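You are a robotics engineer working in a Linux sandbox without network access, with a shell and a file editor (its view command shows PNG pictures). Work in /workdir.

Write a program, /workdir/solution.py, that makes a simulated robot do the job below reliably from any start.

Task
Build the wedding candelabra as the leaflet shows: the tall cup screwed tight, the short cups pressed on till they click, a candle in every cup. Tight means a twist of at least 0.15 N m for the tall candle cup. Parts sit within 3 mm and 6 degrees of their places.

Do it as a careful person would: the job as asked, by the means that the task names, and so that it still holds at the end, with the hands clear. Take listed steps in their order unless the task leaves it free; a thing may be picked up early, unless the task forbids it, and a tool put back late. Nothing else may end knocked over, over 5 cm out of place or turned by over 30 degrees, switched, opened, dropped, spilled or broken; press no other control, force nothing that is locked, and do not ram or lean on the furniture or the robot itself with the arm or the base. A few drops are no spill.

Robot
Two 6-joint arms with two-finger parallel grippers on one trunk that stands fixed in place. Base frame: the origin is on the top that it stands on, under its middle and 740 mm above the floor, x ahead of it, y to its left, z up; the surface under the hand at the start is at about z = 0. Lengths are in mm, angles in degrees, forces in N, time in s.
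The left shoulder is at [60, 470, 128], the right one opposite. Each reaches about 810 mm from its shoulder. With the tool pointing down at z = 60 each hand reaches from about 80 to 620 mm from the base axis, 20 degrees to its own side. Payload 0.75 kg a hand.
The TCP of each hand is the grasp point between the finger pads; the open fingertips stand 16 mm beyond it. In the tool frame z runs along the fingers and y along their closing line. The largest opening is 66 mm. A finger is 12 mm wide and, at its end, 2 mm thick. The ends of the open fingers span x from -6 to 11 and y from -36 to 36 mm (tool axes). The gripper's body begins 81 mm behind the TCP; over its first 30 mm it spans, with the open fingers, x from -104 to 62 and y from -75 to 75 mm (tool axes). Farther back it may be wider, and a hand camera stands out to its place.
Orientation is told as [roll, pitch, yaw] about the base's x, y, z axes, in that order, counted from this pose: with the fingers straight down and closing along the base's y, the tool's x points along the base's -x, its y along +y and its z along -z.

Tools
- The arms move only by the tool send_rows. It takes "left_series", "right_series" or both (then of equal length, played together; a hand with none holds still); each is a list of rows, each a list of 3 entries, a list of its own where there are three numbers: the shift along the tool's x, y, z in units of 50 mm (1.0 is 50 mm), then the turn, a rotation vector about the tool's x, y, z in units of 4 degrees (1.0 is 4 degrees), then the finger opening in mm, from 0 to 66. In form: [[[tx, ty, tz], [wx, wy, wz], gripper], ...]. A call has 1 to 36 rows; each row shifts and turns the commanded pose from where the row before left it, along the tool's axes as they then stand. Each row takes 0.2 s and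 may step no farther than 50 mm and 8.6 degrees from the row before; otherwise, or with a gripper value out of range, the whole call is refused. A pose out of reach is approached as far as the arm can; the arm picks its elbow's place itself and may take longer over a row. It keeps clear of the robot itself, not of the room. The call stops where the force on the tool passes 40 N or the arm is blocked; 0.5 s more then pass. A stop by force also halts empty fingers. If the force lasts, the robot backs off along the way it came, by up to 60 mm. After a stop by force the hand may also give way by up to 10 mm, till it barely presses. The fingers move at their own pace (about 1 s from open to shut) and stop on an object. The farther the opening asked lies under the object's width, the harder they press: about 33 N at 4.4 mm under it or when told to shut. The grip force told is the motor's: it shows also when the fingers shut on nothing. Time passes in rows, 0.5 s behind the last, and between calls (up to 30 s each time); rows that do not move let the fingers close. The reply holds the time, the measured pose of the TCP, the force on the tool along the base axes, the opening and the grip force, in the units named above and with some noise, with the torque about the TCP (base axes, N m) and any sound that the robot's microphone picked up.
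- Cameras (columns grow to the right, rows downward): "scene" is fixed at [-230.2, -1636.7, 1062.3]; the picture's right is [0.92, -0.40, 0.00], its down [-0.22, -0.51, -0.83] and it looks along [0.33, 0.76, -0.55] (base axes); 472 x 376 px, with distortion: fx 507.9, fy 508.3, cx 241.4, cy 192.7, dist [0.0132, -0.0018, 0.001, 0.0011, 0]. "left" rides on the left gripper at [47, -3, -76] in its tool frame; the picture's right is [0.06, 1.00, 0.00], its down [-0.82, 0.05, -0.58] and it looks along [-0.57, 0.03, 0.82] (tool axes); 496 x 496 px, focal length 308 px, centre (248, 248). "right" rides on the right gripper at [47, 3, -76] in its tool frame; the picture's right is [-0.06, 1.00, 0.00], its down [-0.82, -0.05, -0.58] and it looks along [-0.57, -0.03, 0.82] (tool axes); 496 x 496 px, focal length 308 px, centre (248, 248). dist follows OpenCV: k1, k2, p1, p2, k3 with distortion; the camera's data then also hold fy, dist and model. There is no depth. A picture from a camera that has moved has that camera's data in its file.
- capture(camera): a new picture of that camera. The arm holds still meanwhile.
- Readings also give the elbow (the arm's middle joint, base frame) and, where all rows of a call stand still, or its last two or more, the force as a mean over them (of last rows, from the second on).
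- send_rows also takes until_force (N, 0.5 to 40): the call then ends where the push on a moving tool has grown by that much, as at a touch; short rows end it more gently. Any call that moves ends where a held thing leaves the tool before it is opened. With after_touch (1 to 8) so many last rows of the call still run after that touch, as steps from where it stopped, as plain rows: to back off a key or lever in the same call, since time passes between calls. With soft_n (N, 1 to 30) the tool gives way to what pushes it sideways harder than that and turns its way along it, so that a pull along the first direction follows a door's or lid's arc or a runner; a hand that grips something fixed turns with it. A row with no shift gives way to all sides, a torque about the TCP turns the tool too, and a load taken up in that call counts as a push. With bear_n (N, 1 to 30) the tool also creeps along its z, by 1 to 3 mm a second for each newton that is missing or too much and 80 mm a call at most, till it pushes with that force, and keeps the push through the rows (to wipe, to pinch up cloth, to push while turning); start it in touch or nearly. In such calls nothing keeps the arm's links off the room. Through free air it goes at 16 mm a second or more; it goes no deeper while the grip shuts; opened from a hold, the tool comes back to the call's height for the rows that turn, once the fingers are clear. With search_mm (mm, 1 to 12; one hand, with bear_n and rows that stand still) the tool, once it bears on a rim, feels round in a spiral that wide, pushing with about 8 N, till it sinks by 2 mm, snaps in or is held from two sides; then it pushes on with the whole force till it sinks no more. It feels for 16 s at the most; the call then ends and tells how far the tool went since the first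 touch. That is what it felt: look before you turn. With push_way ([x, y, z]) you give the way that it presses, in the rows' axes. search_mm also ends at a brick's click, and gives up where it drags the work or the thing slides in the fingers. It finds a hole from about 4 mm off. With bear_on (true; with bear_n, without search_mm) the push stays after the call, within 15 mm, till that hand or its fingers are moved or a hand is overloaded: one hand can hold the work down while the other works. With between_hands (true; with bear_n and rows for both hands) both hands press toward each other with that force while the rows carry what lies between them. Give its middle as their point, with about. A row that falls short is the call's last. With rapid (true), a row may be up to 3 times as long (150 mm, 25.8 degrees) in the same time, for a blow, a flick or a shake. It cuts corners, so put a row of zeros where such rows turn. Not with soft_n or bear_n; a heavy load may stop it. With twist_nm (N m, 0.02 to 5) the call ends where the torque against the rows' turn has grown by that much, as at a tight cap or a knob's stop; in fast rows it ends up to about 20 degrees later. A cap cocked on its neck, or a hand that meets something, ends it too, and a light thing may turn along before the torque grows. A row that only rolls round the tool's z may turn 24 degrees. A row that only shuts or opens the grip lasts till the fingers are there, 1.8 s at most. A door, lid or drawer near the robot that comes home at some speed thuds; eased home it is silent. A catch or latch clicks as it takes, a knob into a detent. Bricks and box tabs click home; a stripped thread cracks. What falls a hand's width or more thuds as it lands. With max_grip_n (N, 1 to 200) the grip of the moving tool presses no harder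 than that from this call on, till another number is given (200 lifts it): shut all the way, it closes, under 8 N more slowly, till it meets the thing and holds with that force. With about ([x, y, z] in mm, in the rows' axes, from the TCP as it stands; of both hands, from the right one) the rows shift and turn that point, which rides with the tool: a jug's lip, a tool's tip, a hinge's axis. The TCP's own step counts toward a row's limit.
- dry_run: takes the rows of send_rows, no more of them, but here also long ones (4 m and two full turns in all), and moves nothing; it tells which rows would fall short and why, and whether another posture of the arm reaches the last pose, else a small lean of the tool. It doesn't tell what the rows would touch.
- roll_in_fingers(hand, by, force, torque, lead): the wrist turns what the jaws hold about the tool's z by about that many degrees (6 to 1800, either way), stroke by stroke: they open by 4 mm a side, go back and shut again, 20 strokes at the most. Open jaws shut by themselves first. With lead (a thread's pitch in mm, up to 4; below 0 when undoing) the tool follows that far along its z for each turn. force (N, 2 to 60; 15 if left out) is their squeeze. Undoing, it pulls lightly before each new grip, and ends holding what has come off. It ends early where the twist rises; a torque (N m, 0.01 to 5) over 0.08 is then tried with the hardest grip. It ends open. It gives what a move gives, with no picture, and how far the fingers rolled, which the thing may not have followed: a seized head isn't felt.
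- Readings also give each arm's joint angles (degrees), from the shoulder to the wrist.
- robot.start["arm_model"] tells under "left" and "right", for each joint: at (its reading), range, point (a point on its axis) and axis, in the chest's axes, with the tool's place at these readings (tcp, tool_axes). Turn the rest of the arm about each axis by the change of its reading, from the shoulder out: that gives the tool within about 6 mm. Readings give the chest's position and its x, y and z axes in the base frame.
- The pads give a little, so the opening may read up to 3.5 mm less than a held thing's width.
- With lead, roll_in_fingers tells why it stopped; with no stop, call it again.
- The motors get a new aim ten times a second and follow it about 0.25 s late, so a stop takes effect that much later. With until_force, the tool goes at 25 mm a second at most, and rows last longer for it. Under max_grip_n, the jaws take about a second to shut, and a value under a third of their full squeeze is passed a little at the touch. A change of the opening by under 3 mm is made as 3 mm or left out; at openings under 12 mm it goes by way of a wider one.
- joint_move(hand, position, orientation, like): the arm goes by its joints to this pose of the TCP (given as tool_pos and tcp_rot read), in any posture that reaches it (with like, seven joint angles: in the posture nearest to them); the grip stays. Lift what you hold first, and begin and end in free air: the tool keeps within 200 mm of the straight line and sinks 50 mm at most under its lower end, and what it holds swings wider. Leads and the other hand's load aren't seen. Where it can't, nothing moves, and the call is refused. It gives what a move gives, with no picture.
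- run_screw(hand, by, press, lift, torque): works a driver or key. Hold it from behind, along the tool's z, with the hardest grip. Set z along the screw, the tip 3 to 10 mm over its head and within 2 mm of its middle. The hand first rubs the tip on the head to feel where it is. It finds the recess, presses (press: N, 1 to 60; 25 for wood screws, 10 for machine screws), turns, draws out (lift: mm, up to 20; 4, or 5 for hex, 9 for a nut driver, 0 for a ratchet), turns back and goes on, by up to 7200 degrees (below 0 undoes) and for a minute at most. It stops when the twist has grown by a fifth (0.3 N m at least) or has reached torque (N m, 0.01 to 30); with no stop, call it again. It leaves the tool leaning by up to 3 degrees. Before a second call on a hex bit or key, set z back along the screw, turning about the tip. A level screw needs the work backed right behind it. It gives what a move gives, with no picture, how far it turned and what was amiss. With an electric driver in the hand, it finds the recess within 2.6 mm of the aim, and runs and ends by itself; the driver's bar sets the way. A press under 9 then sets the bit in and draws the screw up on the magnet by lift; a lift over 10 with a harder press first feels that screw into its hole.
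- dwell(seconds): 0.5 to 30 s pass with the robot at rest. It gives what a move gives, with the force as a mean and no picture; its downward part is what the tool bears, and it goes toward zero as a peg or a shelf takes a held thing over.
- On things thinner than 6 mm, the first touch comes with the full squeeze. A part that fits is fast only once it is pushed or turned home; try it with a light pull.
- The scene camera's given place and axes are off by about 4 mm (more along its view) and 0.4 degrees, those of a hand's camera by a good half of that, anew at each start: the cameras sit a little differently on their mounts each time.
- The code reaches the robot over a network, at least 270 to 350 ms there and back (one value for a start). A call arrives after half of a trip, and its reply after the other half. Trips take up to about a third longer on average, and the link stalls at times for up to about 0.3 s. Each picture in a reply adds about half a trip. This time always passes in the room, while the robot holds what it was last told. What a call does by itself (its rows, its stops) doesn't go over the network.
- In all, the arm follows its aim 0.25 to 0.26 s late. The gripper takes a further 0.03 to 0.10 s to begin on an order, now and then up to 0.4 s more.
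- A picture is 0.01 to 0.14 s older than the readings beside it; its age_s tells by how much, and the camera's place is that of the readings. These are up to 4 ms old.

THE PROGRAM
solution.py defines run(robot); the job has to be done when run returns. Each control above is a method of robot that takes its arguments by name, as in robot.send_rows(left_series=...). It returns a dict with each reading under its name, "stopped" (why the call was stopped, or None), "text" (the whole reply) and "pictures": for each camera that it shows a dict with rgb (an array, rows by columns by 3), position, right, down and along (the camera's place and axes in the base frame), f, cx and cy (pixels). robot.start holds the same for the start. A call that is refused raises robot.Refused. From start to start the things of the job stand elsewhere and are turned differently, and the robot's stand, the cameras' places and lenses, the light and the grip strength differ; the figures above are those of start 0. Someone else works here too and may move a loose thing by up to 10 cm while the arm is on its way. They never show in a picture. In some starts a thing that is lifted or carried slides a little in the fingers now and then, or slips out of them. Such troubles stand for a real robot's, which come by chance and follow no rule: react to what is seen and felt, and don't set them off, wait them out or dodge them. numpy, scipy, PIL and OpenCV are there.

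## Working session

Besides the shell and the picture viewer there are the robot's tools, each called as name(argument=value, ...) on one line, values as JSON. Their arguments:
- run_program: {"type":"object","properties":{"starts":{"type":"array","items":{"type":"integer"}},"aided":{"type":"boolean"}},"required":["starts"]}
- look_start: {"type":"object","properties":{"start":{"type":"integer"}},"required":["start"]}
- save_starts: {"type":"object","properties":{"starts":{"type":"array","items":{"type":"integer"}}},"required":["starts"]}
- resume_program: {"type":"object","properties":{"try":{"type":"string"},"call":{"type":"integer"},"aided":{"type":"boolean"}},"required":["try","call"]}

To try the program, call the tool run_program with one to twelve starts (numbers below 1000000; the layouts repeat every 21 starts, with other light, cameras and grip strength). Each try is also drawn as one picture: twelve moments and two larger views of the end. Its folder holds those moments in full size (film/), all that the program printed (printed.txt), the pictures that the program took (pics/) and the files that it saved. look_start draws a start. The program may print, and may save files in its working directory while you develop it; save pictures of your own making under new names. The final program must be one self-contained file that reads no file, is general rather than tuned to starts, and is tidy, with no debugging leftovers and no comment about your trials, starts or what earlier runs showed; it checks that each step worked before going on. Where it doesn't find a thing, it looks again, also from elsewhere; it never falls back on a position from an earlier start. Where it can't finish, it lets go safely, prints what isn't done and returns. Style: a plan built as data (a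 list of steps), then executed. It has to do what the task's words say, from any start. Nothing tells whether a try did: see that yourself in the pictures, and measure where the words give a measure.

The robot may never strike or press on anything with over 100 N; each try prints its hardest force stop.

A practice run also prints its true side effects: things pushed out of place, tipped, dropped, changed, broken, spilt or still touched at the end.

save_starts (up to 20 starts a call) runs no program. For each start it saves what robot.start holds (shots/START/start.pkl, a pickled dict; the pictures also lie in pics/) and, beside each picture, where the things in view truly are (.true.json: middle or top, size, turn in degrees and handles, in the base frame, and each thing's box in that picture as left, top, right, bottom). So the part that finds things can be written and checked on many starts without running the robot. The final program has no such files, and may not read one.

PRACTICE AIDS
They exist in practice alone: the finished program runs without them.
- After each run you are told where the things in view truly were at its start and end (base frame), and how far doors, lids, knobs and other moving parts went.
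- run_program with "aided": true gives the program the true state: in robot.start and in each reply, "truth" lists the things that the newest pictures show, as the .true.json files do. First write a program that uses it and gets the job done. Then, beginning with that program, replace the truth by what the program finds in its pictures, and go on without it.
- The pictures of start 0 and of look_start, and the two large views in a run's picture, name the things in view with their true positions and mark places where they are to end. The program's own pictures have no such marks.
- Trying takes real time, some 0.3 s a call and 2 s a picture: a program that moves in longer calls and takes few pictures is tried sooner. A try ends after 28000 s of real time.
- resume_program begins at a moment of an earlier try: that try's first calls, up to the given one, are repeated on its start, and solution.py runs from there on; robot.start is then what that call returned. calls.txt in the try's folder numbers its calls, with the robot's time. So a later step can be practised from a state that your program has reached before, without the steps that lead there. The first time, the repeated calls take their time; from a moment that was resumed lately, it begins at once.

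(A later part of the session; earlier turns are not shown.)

run_program(starts=[126,135,158,118,124,128,119,127,134,123,129,132])

```text
start 126: the program ran to its end; ended at 1684 s after 1052 calls; force stops 0; side effects: none; picture: runs/045_start126/film.png
truly, at the start (base frame, mm): marble plinth middle [360.0, -330.0, 58.0], turned -90.0 degrees; rose ring middle [455.0, -515.0, 19.0], turned -90.0 degrees; candelabra column middle [385.0, -714.0, 28.0], turned -175.0 degrees; candelabra crosspiece middle [266.0, -525.0, 18.0], turned -42.0 degrees; drip dish middle [326.0, -215.0, 7.0], turned -122.0 degrees; drip dish middle [236.0, -40.0, 7.0], turned 98.0 degrees; drip dish middle [335.0, -96.0, 7.0], turned -129.0 degrees; drip dish middle [187.0, -331.0, 7.0], turned 112.0 degrees; dinner candle middle [445.0, -205.0, 63.0], turned -90.0 degrees; dinner candle middle [445.0, -155.0, 63.0], turned -90.0 degrees; dinner candle middle [445.0, -105.0, 63.0], turned -90.0 degrees; dinner candle middle [445.0, -55.0, 63.0], turned -90.0 degrees; dinner candle middle [445.0, -5.0, 63.0], turned -90.0 degrees; tall candle cup middle [72.0, -632.0, 30.0], turned 158.0 degrees; short candle cup middle [136.0, -176.0, 20.0], turned -161.0 degrees; short candle cup middle [482.0, -268.0, 20.0], turned -6.0 degrees
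truly, at the end (base frame, mm): marble plinth middle [361.0, -329.0, 58.0], turned -91.0 degrees; rose ring middle [363.0, -329.0, 43.0], turned -91.0 degrees; candelabra column middle [361.0, -329.0, 62.0], turned -123.0 degrees; candelabra crosspiece middle [361.0, -329.0, 108.0], turned 0.0 degrees; drip dish middle [446.0, -329.0, 118.0], turned -154.0 degrees; drip dish middle [277.0, -328.0, 118.0], turned 87.0 degrees; drip dish middle [362.0, -414.0, 118.0], turned -129.0 degrees; drip dish middle [362.0, -244.0, 118.0], turned 101.0 degrees; dinner candle middle [276.0, -329.0, 189.0], turned -180.0 degrees; dinner candle middle [361.0, -414.0, 189.0], turned -160.0 degrees; dinner candle middle [362.0, -329.0, 198.0], turned -140.0 degrees; dinner candle middle [447.0, -330.0, 189.0], turned -150.0 degrees; dinner candle middle [362.0, -244.0, 189.0], turned -102.0 degrees; tall candle cup middle [361.0, -329.0, 135.0], turned -120.0 degrees; short candle cup middle [362.0, -244.0, 136.0], turned 158.0 degrees; short candle cup middle [276.0, -328.0, 136.0], turned -45.0 degrees

start 135: the program ran to its end; ended at 1735 s after 1107 calls; force stops 0; side effects: none; picture: runs/045_start135/film.png
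truly, at the start (base frame, mm): marble plinth middle [355.0, -319.0, 58.0], turned -87.0 degrees; rose ring middle [455.0, -515.0, 19.0], turned -90.0 degrees; candelabra column middle [253.0, -725.0, 28.0], turned 42.0 degrees; candelabra crosspiece middle [252.0, -533.0, 18.0], turned -58.0 degrees; drip dish middle [63.0, -176.0, 7.0], turned 172.0 degrees; drip dish middle [146.0, 6.0, 7.0], turned 144.0 degrees; drip dish middle [169.0, -325.0, 7.0], turned 42.0 degrees; drip dish middle [543.0, -8.0, 7.0], turned 165.0 degrees; dinner candle middle [439.0, -166.0, 63.0], turned -83.0 degrees; dinner candle middle [433.0, -117.0, 63.0], turned -83.0 degrees; dinner candle middle [427.0, -67.0, 63.0], turned -83.0 degrees; dinner candle middle [421.0, -17.0, 63.0], turned -83.0 degrees; dinner candle middle [414.0, 32.0, 63.0], turned -83.0 degrees; tall candle cup middle [500.0, -634.0, 30.0], turned -113.0 degrees; short candle cup middle [465.0, -269.0, 20.0], turned -158.0 degrees; short candle cup middle [234.0, -203.0, 20.0], turned 129.0 degrees
truly, at the end (base frame, mm): marble plinth middle [357.0, -318.0, 58.0], turned -88.0 degrees; rose ring middle [358.0, -317.0, 43.0], turned -88.0 degrees; candelabra column middle [357.0, -318.0, 62.0], turned 114.0 degrees; candelabra crosspiece middle [357.0, -318.0, 108.0], turned 2.0 degrees; drip dish middle [353.0, -233.0, 118.0], turned 124.0 degrees; drip dish middle [442.0, -315.0, 118.0], turned 96.0 degrees; drip dish middle [361.0, -403.0, 118.0], turned 64.0 degrees; drip dish middle [272.0, -321.0, 118.0], turned 158.0 degrees; dinner candle middle [442.0, -315.0, 189.0], turned -132.0 degrees; dinner candle middle [354.0, -233.0, 189.0], turned -92.0 degrees; dinner candle middle [357.0, -319.0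, 198.0], turned -105.0 degrees; dinner candle middle [360.0, -402.0, 189.0], turned -121.0 degrees; dinner candle middle [272.0, -321.0, 189.0], turned -95.0 degrees; tall candle cup middle [357.0, -318.0, 135.0], turned -93.0 degrees; short candle cup middle [442.0, -315.0, 136.0], turned -165.0 degrees; short candle cup middle [272.0, -321.0, 136.0], turned 102.0 degrees

start 158: the program ran to its end; ended at 2198 s after 1348 calls; force stops 0; side effects: none; picture: runs/045_start158/film.png
truly, at the start (base frame, mm): marble plinth middle [409.0, -133.0, 58.0], turned -92.0 degrees; rose ring middle [429.0, -298.0, 19.0], turned 94.0 degrees; candelabra column middle [224.0, -415.0, 28.0], turned 59.0 degrees; candelabra crosspiece middle [212.0, -235.0, 18.0], turned -79.0 degrees; drip dish middle [144.0, 20.0, 7.0], turned 59.0 degrees; drip dish middle [155.0, 122.0, 7.0], turned 12.0 degrees; drip dish middle [235.0, 122.0, 7.0], turned -4.0 degrees; drip dish middle [319.0, 213.0, 7.0], turned -162.0 degrees; dinner candle middle [460.0, -11.0, 63.0], turned -77.0 degrees; dinner candle middle [449.0, 38.0, 63.0], turned -77.0 degrees; dinner candle middle [438.0, 87.0, 63.0], turned -77.0 degrees; dinner candle middle [427.0, 135.0, 63.0], turned -77.0 degrees; dinner candle middle [417.0, 184.0, 63.0], turned -77.0 degrees; tall candle cup middle [342.0, -442.0, 30.0], turned 162.0 degrees; short candle cup middle [291.0, -84.0, 20.0], turned 34.0 degrees; short candle cup middle [88.0, -58.0, 20.0], turned 67.0 degrees
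truly, at the end (base frame, mm): marble plinth middle [409.0, -137.0, 58.0], turned -94.0 degrees; rose ring middle [410.0, -137.0, 43.0], turned 85.0 degrees; candelabra column middle [408.0, -137.0, 62.0], turned 63.0 degrees; candelabra crosspiece middle [409.0, -137.0, 108.0], turned 175.0 degrees; drip dish middle [494.0, -144.0, 118.0], turned 16.0 degrees; drip dish middle [416.0, -52.0, 118.0], turned 7.0 degrees; drip dish middle [403.0, -222.0, 118.0], turned -29.0 degrees; drip dish middle [325.0, -130.0, 118.0], turned 171.0 degrees; dinner candle middle [494.0, -144.0, 189.0], turned -93.0 degrees; dinner candle middle [324.0, -131.0, 189.0], turned -102.0 degrees; dinner candle middle [403.0, -223.0, 189.0], turned -143.0 degrees; dinner candle middle [409.0, -137.0, 198.0], turned -129.0 degrees; dinner candle middle [415.0, -53.0, 189.0], turned -112.0 degrees; tall candle cup middle [409.0, -137.0, 135.0], turned 167.0 degrees; short candle cup middle [494.0, -144.0, 136.0], turned 34.0 degrees; short candle cup middle [324.0, -131.0, 136.0], turned 113.0 degrees
column: the right arm stopped short: stopped in row 7 (right hand): the held thing left the tool; the commanded pose is now the measured one
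crosspiece: the crosspiece is not where it was

start 118: the program ran to its end; ended at 1936 s after 1234 calls; force stops 0; side effects: none; picture: runs/045_start118/film.png
truly, at the start (base frame, mm): marble plinth middle [360.0, -130.0, 58.0], turned -90.0 degrees; rose ring middle [455.0, -315.0, 19.0], turned -90.0 degrees; candelabra column middle [250.0, -21.0, 28.0], turned -169.0 degrees; candelabra crosspiece middle [283.0, -317.0, 18.0], turned -42.0 degrees; drip dish middle [239.0, 61.0, 7.0], turned 44.0 degrees; drip dish middle [240.0, 200.0, 7.0], turned -113.0 degrees; drip dish middle [352.0, 101.0, 7.0], turned 29.0 degrees; drip dish middle [479.0, -99.0, 7.0], turned -15.0 degrees; dinner candle middle [451.0, -5.0, 63.0], turned -99.0 degrees; dinner candle middle [459.0, 44.0, 63.0], turned -99.0 degrees; dinner candle middle [467.0, 93.0, 63.0], turned -99.0 degrees; dinner candle middle [476.0, 143.0, 63.0], turned -99.0 degrees; dinner candle middle [484.0, 192.0, 63.0], turned -99.0 degrees; tall candle cup middle [351.0, -533.0, 30.0], turned 130.0 degrees; short candle cup middle [330.0, -17.0, 20.0], turned -4.0 degrees; short candle cup middle [380.0, -20.0, 20.0], turned -174.0 degrees
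truly, at the end (base frame, mm): marble plinth middle [360.0, -131.0, 58.0], turned -90.0 degrees; rose ring middle [361.0, -130.0, 43.0], turned -90.0 degrees; candelabra column middle [360.0, -130.0, 62.0], turned 140.0 degrees; candelabra crosspiece middle [360.0, -130.0, 108.0], turned 0.0 degrees; drip dish middle [360.0, -45.0, 118.0], turned 34.0 degrees; drip dish middle [275.0, -129.0, 118.0], turned -153.0 degrees; drip dish middle [360.0, -215.0, 118.0], turned 18.0 degrees; drip dish middle [445.0, -130.0, 118.0], turned -125.0 degrees; dinner candle middle [360.0, -45.0, 189.0], turned -112.0 degrees; dinner candle middle [444.0, -130.0, 189.0], turned -138.0 degrees; dinner candle middle [275.0, -129.0, 189.0], turned -140.0 degrees; dinner candle middle [359.0, -215.0, 189.0], turned -174.0 degrees; dinner candle middle [359.0, -130.0, 198.0], turned -146.0 degrees; tall candle cup middle [360.0, -131.0, 135.0], turned 153.0 degrees; short candle cup middle [360.0, -45.0, 136.0], turned -13.0 degrees; short candle cup middle [445.0, -130.0, 136.0], turned -174.0 degrees
crosspiece: the right arm stopped short: stopped in row 8 (right hand): the held thing left the tool; the commanded pose is now the measured one

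start 124: the program ran to its end; ended at 1655 s after 1044 calls; force stops 0; side effects: none; picture: runs/045_start124/film.png
truly, at the start (base frame, mm): marble plinth middle [359.0, -322.0, 58.0], turned -91.0 degrees; rose ring middle [455.0, -515.0, 19.0], turned -90.0 degrees; candelabra column middle [504.0, -658.0, 28.0], turned -44.0 degrees; candelabra crosspiece middle [258.0, -537.0, 18.0], turned -52.0 degrees; drip dish middle [79.0, -126.0, 7.0], turned 137.0 degrees; drip dish middle [186.0, -178.0, 7.0], turned 112.0 degrees; drip dish middle [375.0, -182.0, 7.0], turned -84.0 degrees; drip dish middle [361.0, 0.0, 7.0], turned -80.0 degrees; dinner candle middle [463.0, -182.0, 63.0], turned -86.0 degrees; dinner candle middle [460.0, -132.0, 63.0], turned -86.0 degrees; dinner candle middle [456.0, -82.0, 63.0], turned -86.0 degrees; dinner candle middle [452.0, -32.0, 63.0], turned -86.0 degrees; dinner candle middle [449.0, 18.0, 63.0], turned -86.0 degrees; tall candle cup middle [178.0, -731.0, 30.0], turned -124.0 degrees; short candle cup middle [224.0, -266.0, 20.0], turned 27.0 degrees; short candle cup middle [462.0, -274.0, 20.0], turned -53.0 degrees
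truly, at the end (base frame, mm): marble plinth middle [360.0, -320.0, 58.0], turned -90.0 degrees; rose ring middle [362.0, -320.0, 43.0], turned -90.0 degrees; candelabra column middle [361.0, -320.0, 62.0], turned 5.0 degrees; candelabra crosspiece middle [361.0, -320.0, 108.0], turned 0.0 degrees; drip dish middle [361.0, -235.0, 118.0], turned 86.0 degrees; drip dish middle [360.0, -405.0, 118.0], turned 90.0 degrees; drip dish middle [446.0, -320.0, 118.0], turned -87.0 degrees; drip dish middle [276.0, -319.0, 118.0], turned -100.0 degrees; dinner candle middle [446.0, -320.0, 189.0], turned -128.0 degrees; dinner candle middle [361.0, -236.0, 189.0], turned -98.0 degrees; dinner candle middle [360.0, -320.0, 198.0], turned -96.0 degrees; dinner candle middle [360.0, -404.0, 189.0], turned -127.0 degrees; dinner candle middle [276.0, -320.0, 189.0], turned -98.0 degrees; tall candle cup middle [360.0, -320.0, 135.0], turned -49.0 degrees; short candle cup middle [361.0, -235.0, 136.0], turned 15.0 degrees; short candle cup middle [446.0, -320.0, 136.0], turned -52.0 degrees

start 128: the program ran to its end; ended at 1767 s after 1119 calls; force stops 0; side effects: none; picture: runs/045_start128/film.png
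truly, at the start (base frame, mm): marble plinth middle [361.0, -117.0, 58.0], turned -91.0 degrees; rose ring middle [447.0, -305.0, 19.0], turned -90.0 degrees; candelabra column middle [420.0, -439.0, 28.0], turned 94.0 degrees; candelabra crosspiece middle [234.0, -333.0, 18.0], turned -14.0 degrees; drip dish middle [143.0, -21.0, 7.0], turned -138.0 degrees; drip dish middle [162.0, 118.0, 7.0], turned -74.0 degrees; drip dish middle [230.0, -125.0, 7.0], turned -10.0 degrees; drip dish middle [358.0, 191.0, 7.0], turned -90.0 degrees; dinner candle middle [476.0, -3.0, 63.0], turned -90.0 degrees; dinner candle middle [476.0, 47.0, 63.0], turned -90.0 degrees; dinner candle middle [476.0, 97.0, 63.0], turned -90.0 degrees; dinner candle middle [475.0, 147.0, 63.0], turned -90.0 degrees; dinner candle middle [475.0, 197.0, 63.0], turned -90.0 degrees; tall candle cup middle [338.0, -531.0, 30.0], turned 150.0 degrees; short candle cup middle [215.0, -53.0, 20.0], turned -179.0 degrees; short candle cup middle [489.0, -147.0, 20.0], turned -26.0 degrees
truly, at the end (base frame, mm): marble plinth middle [363.0, -119.0, 58.0], turned -94.0 degrees; rose ring middle [364.0, -117.0, 43.0], turned -94.0 degrees; candelabra column middle [363.0, -119.0, 62.0], turned 150.0 degrees; candelabra crosspiece middle [364.0, -118.0, 108.0], turned -4.0 degrees; drip dish middle [358.0, -203.0, 118.0], turned 168.0 degrees; drip dish middle [369.0, -33.0, 118.0], turned -88.0 degrees; drip dish middle [449.0, -124.0, 118.0], turned -2.0 degrees; drip dish middle [279.0, -113.0, 118.0], turned -144.0 degrees; dinner candle middle [448.0, -124.0, 189.0], turned -94.0 degrees; dinner candle middle [363.0, -119.0, 198.0], turned -119.0 degrees; dinner candle middle [279.0,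 -113.0, 189.0], turned -124.0 degrees; dinner candle middle [359.0, -203.0, 189.0], turned -167.0 degrees; dinner candle middle [369.0, -34.0, 189.0], turned -125.0 degrees; tall candle cup middle [363.0, -119.0, 135.0], turned 126.0 degrees; short candle cup middle [279.0, -113.0, 136.0], turned -132.0 degrees; short candle cup middle [369.0, -33.0, 136.0], turned -14.0 degrees

start 119: the program ran to its end; ended at 1920 s after 1208 calls; force stops 0; side effects: none; picture: runs/045_start119/film.png
truly, at the start (base frame, mm): marble plinth middle [369.0, -125.0, 58.0], turned -90.0 degrees; rose ring middle [455.0, -315.0, 19.0], turned -90.0 degrees; candelabra column middle [289.0, -522.0, 28.0], turned 82.0 degrees; candelabra crosspiece middle [265.0, -317.0, 18.0], turned -41.0 degrees; drip dish middle [133.0, -41.0, 7.0], turned -80.0 degrees; drip dish middle [87.0, 76.0, 7.0], turned 157.0 degrees; drip dish middle [297.0, 83.0, 7.0], turned -155.0 degrees; drip dish middle [225.0, 196.0, 7.0], turned 140.0 degrees; dinner candle middle [421.0, -11.0, 63.0], turned -97.0 degrees; dinner candle middle [427.0, 39.0, 63.0], turned -97.0 degrees; dinner candle middle [433.0, 88.0, 63.0], turned -97.0 degrees; dinner candle middle [438.0, 138.0, 63.0], turned -97.0 degrees; dinner candle middle [444.0, 188.0, 63.0], turned -97.0 degrees; tall candle cup middle [347.0, -508.0, 30.0], turned -59.0 degrees; short candle cup middle [239.0, -36.0, 20.0], turned -162.0 degrees; short candle cup middle [246.0, -139.0, 20.0], turned -155.0 degrees
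truly, at the end (base frame, mm): marble plinth middle [369.0, -127.0, 58.0], turned -91.0 degrees; rose ring middle [370.0, -127.0, 43.0], turned -92.0 degrees; candelabra column middle [368.0, -127.0, 62.0], turned 174.0 degrees; candelabra crosspiece middle [369.0, -127.0, 108.0], turned -1.0 degrees; drip dish middle [453.0, -130.0, 118.0], turned -123.0 degrees; drip dish middle [368.0, -213.0, 118.0], turned 45.0 degrees; drip dish middle [370.0, -43.0, 118.0], turned -176.0 degrees; drip dish middle [284.0, -126.0, 118.0], turned 120.0 degrees; dinner candle middle [454.0, -130.0, 189.0], turned -110.0 degrees; dinner candle middle [283.0, -126.0, 189.0], turned -119.0 degrees; dinner candle middle [367.0, -213.0, 189.0], turned -149.0 degrees; dinner candle middle [368.0, -127.0, 198.0], turned -139.0 degrees; dinner candle middle [370.0, -43.0, 189.0], turned -128.0 degrees; tall candle cup middle [369.0, -127.0, 135.0], turned -49.0 degrees; short candle cup middle [284.0, -126.0, 136.0], turned 176.0 degrees; short candle cup middle [370.0, -42.0, 136.0], turned -167.0 degrees

start 127: the program ran to its end; ended at 1980 s after 1217 calls; force stops 0; side effects: none; picture: runs/045_start127/film.png
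truly, at the start (base frame, mm): marble plinth middle [368.0, -121.0, 58.0], turned -86.0 degrees; rose ring middle [455.0, -315.0, 19.0], turned -90.0 degrees; candelabra column middle [280.0, -503.0, 28.0], turned 173.0 degrees; candelabra crosspiece middle [264.0, -326.0, 18.0], turned -52.0 degrees; drip dish middle [227.0, 62.0, 7.0], turned -94.0 degrees; drip dish middle [108.0, 58.0, 7.0], turned -57.0 degrees; drip dish middle [579.0, 132.0, 7.0], turned -54.0 degrees; drip dish middle [270.0, 145.0, 7.0], turned 107.0 degrees; dinner candle middle [408.0, 5.0, 63.0], turned -97.0 degrees; dinner candle middle [414.0, 55.0, 63.0], turned -97.0 degrees; dinner candle middle [420.0, 104.0, 63.0], turned -97.0 degrees; dinner candle middle [426.0, 154.0, 63.0], turned -97.0 degrees; dinner candle middle [432.0, 204.0, 63.0], turned -97.0 degrees; tall candle cup middle [488.0, -128.0, 30.0], turned 10.0 degrees; short candle cup middle [327.0, 0.0, 20.0], turned -76.0 degrees; short candle cup middle [260.0, -94.0, 20.0], turned 63.0 degrees
truly, at the end (base frame, mm): marble plinth middle [369.0, -124.0, 58.0], turned -89.0 degrees; rose ring middle [371.0, -124.0, 43.0], turned -89.0 degrees; candelabra column middle [370.0, -124.0, 62.0], turned -158.0 degrees; candelabra crosspiece middle [369.0, -125.0, 108.0], turned 1.0 degrees; drip dish middle [454.0, -125.0, 118.0], turned -124.0 degrees; drip dish middle [368.0, -39.0, 118.0], turned -116.0 degrees; drip dish middle [284.0, -126.0, 118.0], turned -40.0 degrees; drip dish middle [370.0, -209.0, 118.0], turned 89.0 degrees; dinner candle middle [284.0, -125.0, 189.0], turned -54.0 degrees; dinner candle middle [369.0, -124.0, 198.0], turned -108.0 degrees; dinner candle middle [370.0, -210.0,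 189.0], turned -87.0 degrees; dinner candle middle [368.0, -40.0, 189.0], turned -117.0 degrees; dinner candle middle [455.0, -124.0, 189.0], turned -157.0 degrees; tall candle cup middle [369.0, -124.0, 135.0], turned -106.0 degrees; short candle cup middle [454.0, -124.0, 136.0], turned -98.0 degrees; short candle cup middle [368.0, -40.0, 136.0], turned 90.0 degrees

start 134: the program ran to its end; ended at 1801 s after 1073 calls; force stops 0; side effects: none; picture: runs/045_start134/film.png
truly, at the start (base frame, mm): marble plinth middle [330.0, -211.0, 58.0], turned -90.0 degrees; rose ring middle [455.0, -415.0, 19.0], turned -90.0 degrees; candelabra column middle [502.0, -529.0, 28.0], turned 106.0 degrees; candelabra crosspiece middle [264.0, -437.0, 18.0], turned -32.0 degrees; drip dish middle [127.0, -114.0, 7.0], turned -131.0 degrees; drip dish middle [195.0, 105.0, 7.0], turned 0.0 degrees; drip dish middle [376.0, -93.0, 7.0], turned 154.0 degrees; drip dish middle [350.0, 94.0, 7.0], turned -97.0 degrees; dinner candle middle [457.0, -114.0, 63.0], turned -90.0 degrees; dinner candle middle [457.0, -64.0, 63.0], turned -90.0 degrees; dinner candle middle [457.0, -14.0, 63.0], turned -90.0 degrees; dinner candle middle [457.0, 36.0, 63.0], turned -90.0 degrees; dinner candle middle [457.0, 86.0, 63.0], turned -90.0 degrees; tall candle cup middle [480.0, -590.0, 30.0], turned 81.0 degrees; short candle cup middle [314.0, -8.0, 20.0], turned -107.0 degrees; short candle cup middle [165.0, -193.0, 20.0], turned 177.0 degrees
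truly, at the end (base frame, mm): marble plinth middle [330.0, -211.0, 58.0], turned -91.0 degrees; rose ring middle [330.0, -209.0, 43.0], turned -92.0 degrees; candelabra column middle [330.0, -210.0, 62.0], turned 142.0 degrees; candelabra crosspiece middle [331.0, -211.0, 108.0], turned -1.0 degrees; drip dish middle [416.0, -211.0, 118.0], turned -173.0 degrees; drip dish middle [330.0, -296.0, 118.0], turned -72.0 degrees; drip dish middle [332.0, -126.0, 118.0], turned 83.0 degrees; drip dish middle [246.0, -210.0, 118.0], turned -127.0 degrees; dinner candle middle [330.0, -211.0, 198.0], turned -71.0 degrees; dinner candle middle [416.0, -212.0, 189.0], turned -130.0 degrees; dinner candle middle [332.0, -126.0, 189.0], turned -92.0 degrees; dinner candle middle [331.0, -296.0, 189.0], turned -80.0 degrees; dinner candle middle [245.0, -210.0, 189.0], turned -80.0 degrees; tall candle cup middle [330.0, -211.0, 135.0], turned 115.0 degrees; short candle cup middle [332.0, -126.0, 136.0], turned -121.0 degrees; short candle cup middle [246.0, -210.0, 136.0], turned -160.0 degrees
near drip dish: the fingers do not shut on the drip dish

start 123: the program ran to its end; ended at 1840 s after 1164 calls; force stops 0; side effects: none; picture: runs/045_start123/film.png
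truly, at the start (base frame, mm): marble plinth middle [325.0, -140.0, 58.0], turned -98.0 degrees; rose ring middle [345.0, -340.0, 19.0], turned -88.0 degrees; candelabra column middle [444.0, -490.0, 28.0], turned -156.0 degrees; candelabra crosspiece middle [105.0, -251.0, 18.0], turned -102.0 degrees; drip dish middle [222.0, 92.0, 7.0], turned 7.0 degrees; drip dish middle [33.0, 155.0, 7.0], turned 44.0 degrees; drip dish middle [484.0, 158.0, 7.0], turned -80.0 degrees; drip dish middle [193.0, 189.0, 7.0], turned 95.0 degrees; dinner candle middle [361.0, 1.0, 63.0], turned -97.0 degrees; dinner candle middle [367.0, 50.0, 63.0], turned -97.0 degrees; dinner candle middle [373.0, 100.0, 63.0], turned -97.0 degrees; dinner candle middle [379.0, 150.0, 63.0], turned -97.0 degrees; dinner candle middle [385.0, 199.0, 63.0], turned -97.0 degrees; tall candle cup middle [433.0, -119.0, 30.0], turned -155.0 degrees; short candle cup middle [102.0, -77.0, 20.0], turned 41.0 degrees; short candle cup middle [261.0, -13.0, 20.0], turned 179.0 degrees
truly, at the end (base frame, mm): marble plinth middle [326.0, -141.0, 58.0], turned -98.0 degrees; rose ring middle [328.0, -142.0, 43.0], turned -98.0 degrees; candelabra column middle [327.0, -141.0, 62.0], turned -104.0 degrees; candelabra crosspiece middle [327.0, -141.0, 108.0], turned 173.0 degrees; drip dish middle [411.0, -152.0, 118.0], turned -20.0 degrees; drip dish middle [338.0, -57.0, 118.0], turned -32.0 degrees; drip dish middle [242.0, -130.0, 118.0], turned -47.0 degrees; drip dish middle [316.0, -225.0, 118.0], turned 60.0 degrees; dinner candle middle [242.0, -130.0, 189.0], turned -108.0 degrees; dinner candle middle [316.0, -226.0, 189.0], turned -169.0 degrees; dinner candle middle [327.0, -142.0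, 198.0], turned -156.0 degrees; dinner candle middle [338.0, -57.0, 189.0], turned -104.0 degrees; dinner candle middle [411.0, -152.0, 189.0], turned -146.0 degrees; tall candle cup middle [326.0, -141.0, 135.0], turned 138.0 degrees; short candle cup middle [411.0, -152.0, 136.0], turned 5.0 degrees; short candle cup middle [242.0, -130.0, 136.0], turned -128.0 degrees

start 129: the program ran to its end; ended at 1726 s after 1096 calls; force stops 0; side effects: none; picture: runs/045_start129/film.png
truly, at the start (base frame, mm): marble plinth middle [339.0, -169.0, 58.0], turned -85.0 degrees; rose ring middle [455.0, -365.0, 19.0], turned -90.0 degrees; candelabra column middle [441.0, -568.0, 28.0], turned 160.0 degrees; candelabra crosspiece middle [256.0, -388.0, 18.0], turned -32.0 degrees; drip dish middle [112.0, -135.0, 7.0], turned 36.0 degrees; drip dish middle [281.0, -37.0, 7.0], turned -80.0 degrees; drip dish middle [548.0, 99.0, 7.0], turned -76.0 degrees; dinner candle middle [421.0, -38.0, 63.0], turned -74.0 degrees; dinner candle middle [407.0, 10.0, 63.0], turned -74.0 degrees; dinner candle middle [393.0, 58.0, 63.0], turned -74.0 degrees; dinner candle middle [379.0, 106.0, 63.0], turned -74.0 degrees; dinner candle middle [365.0, 154.0, 63.0], turned -74.0 degrees; tall candle cup middle [180.0, -574.0, 30.0], turned 151.0 degrees; short candle cup middle [91.0, -210.0, 20.0], turned -56.0 degrees; short candle cup middle [486.0, -206.0, 20.0], turned -70.0 degrees; short candle cup middle [287.0, 145.0, 20.0], turned -93.0 degrees
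truly, at the end (base frame, mm): marble plinth middle [340.0, -168.0, 58.0], turned -86.0 degrees; rose ring middle [341.0, -167.0, 43.0], turned -86.0 degrees; candelabra column middle [341.0, -168.0, 62.0], turned -161.0 degrees; candelabra crosspiece middle [340.0, -168.0, 108.0], turned 3.0 degrees; drip dish middle [424.0, -163.0, 118.0], turned -1.0 degrees; drip dish middle [346.0, -252.0, 118.0], turned -37.0 degrees; drip dish middle [256.0, -172.0, 118.0], turned -153.0 degrees; dinner candle middle [425.0, -163.0, 189.0], turned -145.0 degrees; dinner candle middle [335.0, -83.0, 189.0], turned -111.0 degrees; dinner candle middle [340.0, -168.0, 198.0], turned -66.0 degrees; dinner candle middle [346.0, -253.0, 189.0], turned -101.0 degrees; dinner candle middle [256.0, -173.0, 189.0], turned -68.0 degrees; tall candle cup middle [340.0, -168.0, 135.0], turned -138.0 degrees; short candle cup middle [335.0, -83.0, 136.0], turned -84.0 degrees; short candle cup middle [345.0, -253.0, 136.0], turned -117.0 degrees; short candle cup middle [255.0, -173.0, 136.0], turned -101.0 degrees

start 132: the program ran to its end; ended at 1767 s after 1160 calls; force stops 0; side effects: none; picture: runs/045_start132/film.png
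truly, at the start (base frame, mm): marble plinth middle [360.0, -230.0, 58.0], turned -90.0 degrees; rose ring middle [455.0, -415.0, 19.0], turned -90.0 degrees; candelabra column middle [123.0, -624.0, 28.0], turned 73.0 degrees; candelabra crosspiece middle [282.0, -418.0, 18.0], turned -47.0 degrees; drip dish middle [220.0, -216.0, 7.0], turned -96.0 degrees; drip dish middle [231.0, -94.0, 7.0], turned 17.0 degrees; drip dish middle [332.0, 50.0, 7.0], turned -136.0 degrees; dinner candle middle [476.0, -110.0, 63.0], turned -75.0 degrees; dinner candle middle [463.0, -62.0, 63.0], turned -75.0 degrees; dinner candle middle [451.0, -13.0, 63.0], turned -75.0 degrees; dinner candle middle [438.0, 35.0, 63.0], turned -75.0 degrees; dinner candle middle [425.0, 83.0, 63.0], turned -75.0 degrees; tall candle cup middle [384.0, -628.0, 30.0], turned -67.0 degrees; short candle cup middle [511.0, -535.0, 20.0], turned -153.0 degrees; short candle cup middle [203.0, 4.0, 20.0], turned -79.0 degrees; short candle cup middle [341.0, -111.0, 20.0], turned -104.0 degrees
truly, at the end (base frame, mm): marble plinth middle [362.0, -229.0, 58.0], turned -90.0 degrees; rose ring middle [363.0, -229.0, 43.0], turned -89.0 degrees; candelabra column middle [361.0, -229.0, 62.0], turned 175.0 degrees; candelabra crosspiece middle [362.0, -229.0, 108.0], turned -1.0 degrees; drip dish middle [446.0, -231.0, 118.0], turned -128.0 degrees; drip dish middle [277.0, -226.0, 118.0], turned 61.0 degrees; drip dish middle [361.0, -313.0, 118.0], turned -3.0 degrees; drip dish middle [363.0, -144.0, 118.0], turned -146.0 degrees; dinner candle middle [446.0, -231.0, 189.0], turned -117.0 degrees; dinner candle middle [364.0, -143.0, 189.0], turned -87.0 degrees; dinner candle middle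 [362.0, -229.0, 198.0], turned -87.0 degrees; dinner candle middle [360.0, -314.0, 189.0], turned -104.0 degrees; dinner candle middle [278.0, -227.0, 189.0], turned -90.0 degrees; tall candle cup middle [362.0, -229.0, 135.0], turned -20.0 degrees; short candle cup middle [360.0, -314.0, 136.0], turned -115.0 degrees; short candle cup middle [277.0, -227.0, 136.0], turned -99.0 degrees
tall cup: the right arm stopped short: stopped in row 9 (right hand): the held thing left the tool; the commanded pose is now the measured one
```

```bash
cd /workdir && ls runs/045_start158 runs/045_start158/film && for s in 126 135 158 118 124 128 119 127 134 123 129 132; do echo "$s: $(tr '\n' '|' < runs/045_start$s/printed.txt | cut -c1-260)"; done; head -5 runs/045_start158/calls.txt | cut -c1-200
```

```text
runs/045_start158:
calls.txt
film
film.png
pics
printed.txt
solution.py

runs/045_start158/film:
00_0s.png
01_52s.png
02_108s.png
03_179s.png
04_313s.png
05_498s.png
06_769s.png
07_957s.png
08_1191s.png
09_1470s.png
10_1817s.png
11_2198s.png
126: 
135: 
158: column: the right arm stopped short: stopped in row 7 (right hand): the held thing left the tool; the commanded pose is now the measured one|crosspiece: the crosspiece is not where it was|
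118: crosspiece: the right arm stopped short: stopped in row 8 (right hand): the held thing left the tool; the commanded pose is now the measured one|
124: 
128: 
119: 
127: 
134: near drip dish: the fingers do not shut on the drip dish|
123: 
129: 
132: tall cup: the right arm stopped short: stopped in row 9 (right hand): the held thing left the tool; the commanded pose is now the measured one|
1 0.9 s joint_move
2 1.9 s joint_move
3 7.8 s send_rows
4 15.9 s send_rows
5 18.5 s send_rows
```

View /workdir/runs/045_start158/film.png

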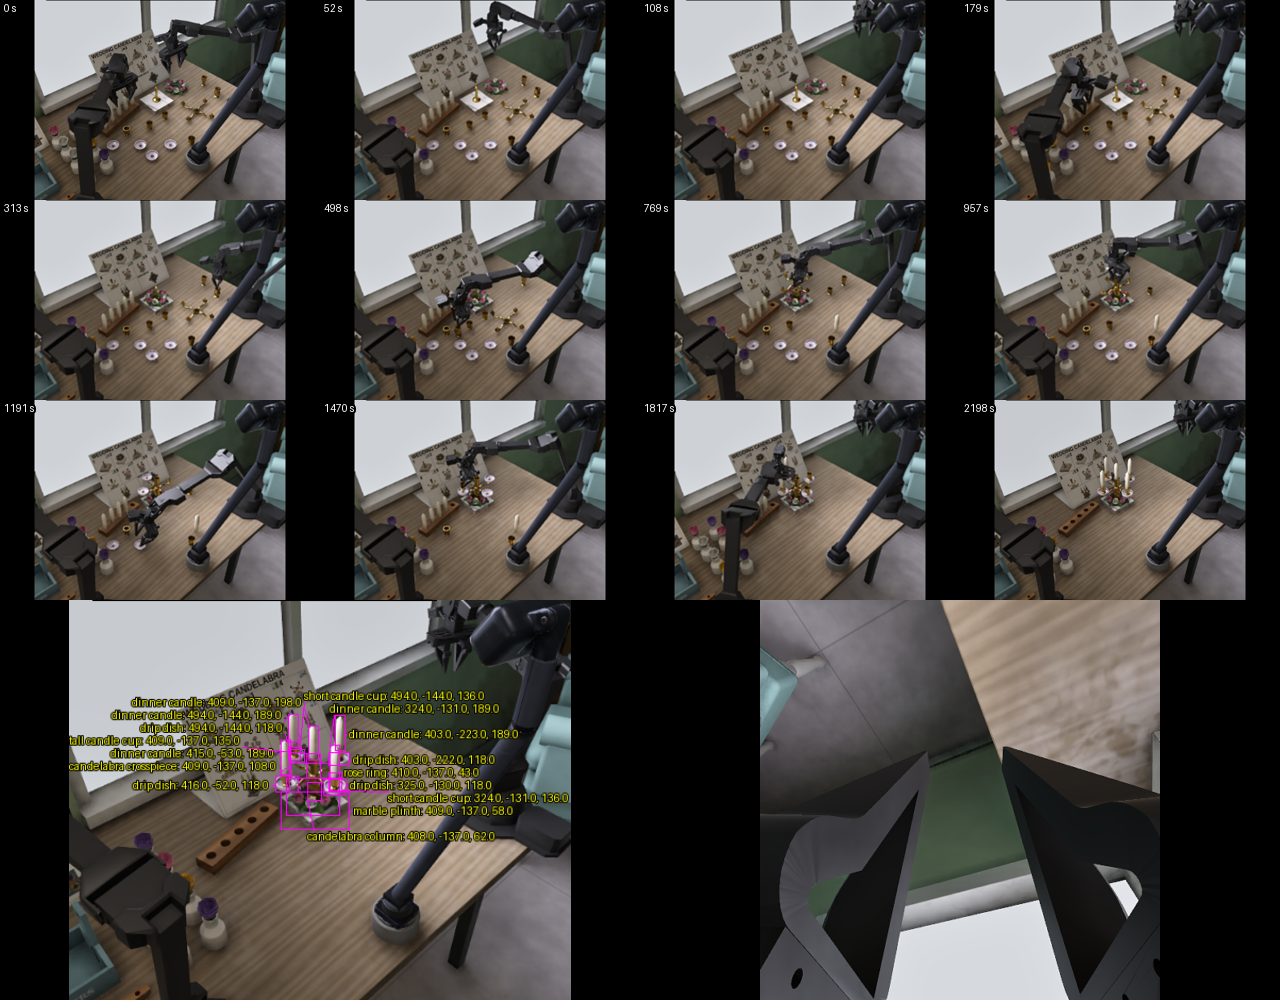

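```bash
cd /workdir && python3 - <<'E'
import cv2,glob,numpy as np
ims=[]
for s in (126,135,158,118,124,128,119,127,134,123,129,132):
    im=cv2.imread(sorted(glob.glob(f'runs/045_start{s}/film/*.png'))[-1]);im=cv2.resize(im,(420,335),interpolation=cv2.INTER_AREA)
    cv2.putText(im,str(s),(5,22),0,.7,(0,0,255),2);ims.append(im)
cv2.imwrite('view/ends.png',np.vstack([np.hstack(ims[i:i+4]) for i in (0,4,8)]))
E
```

```text
(no output)
```

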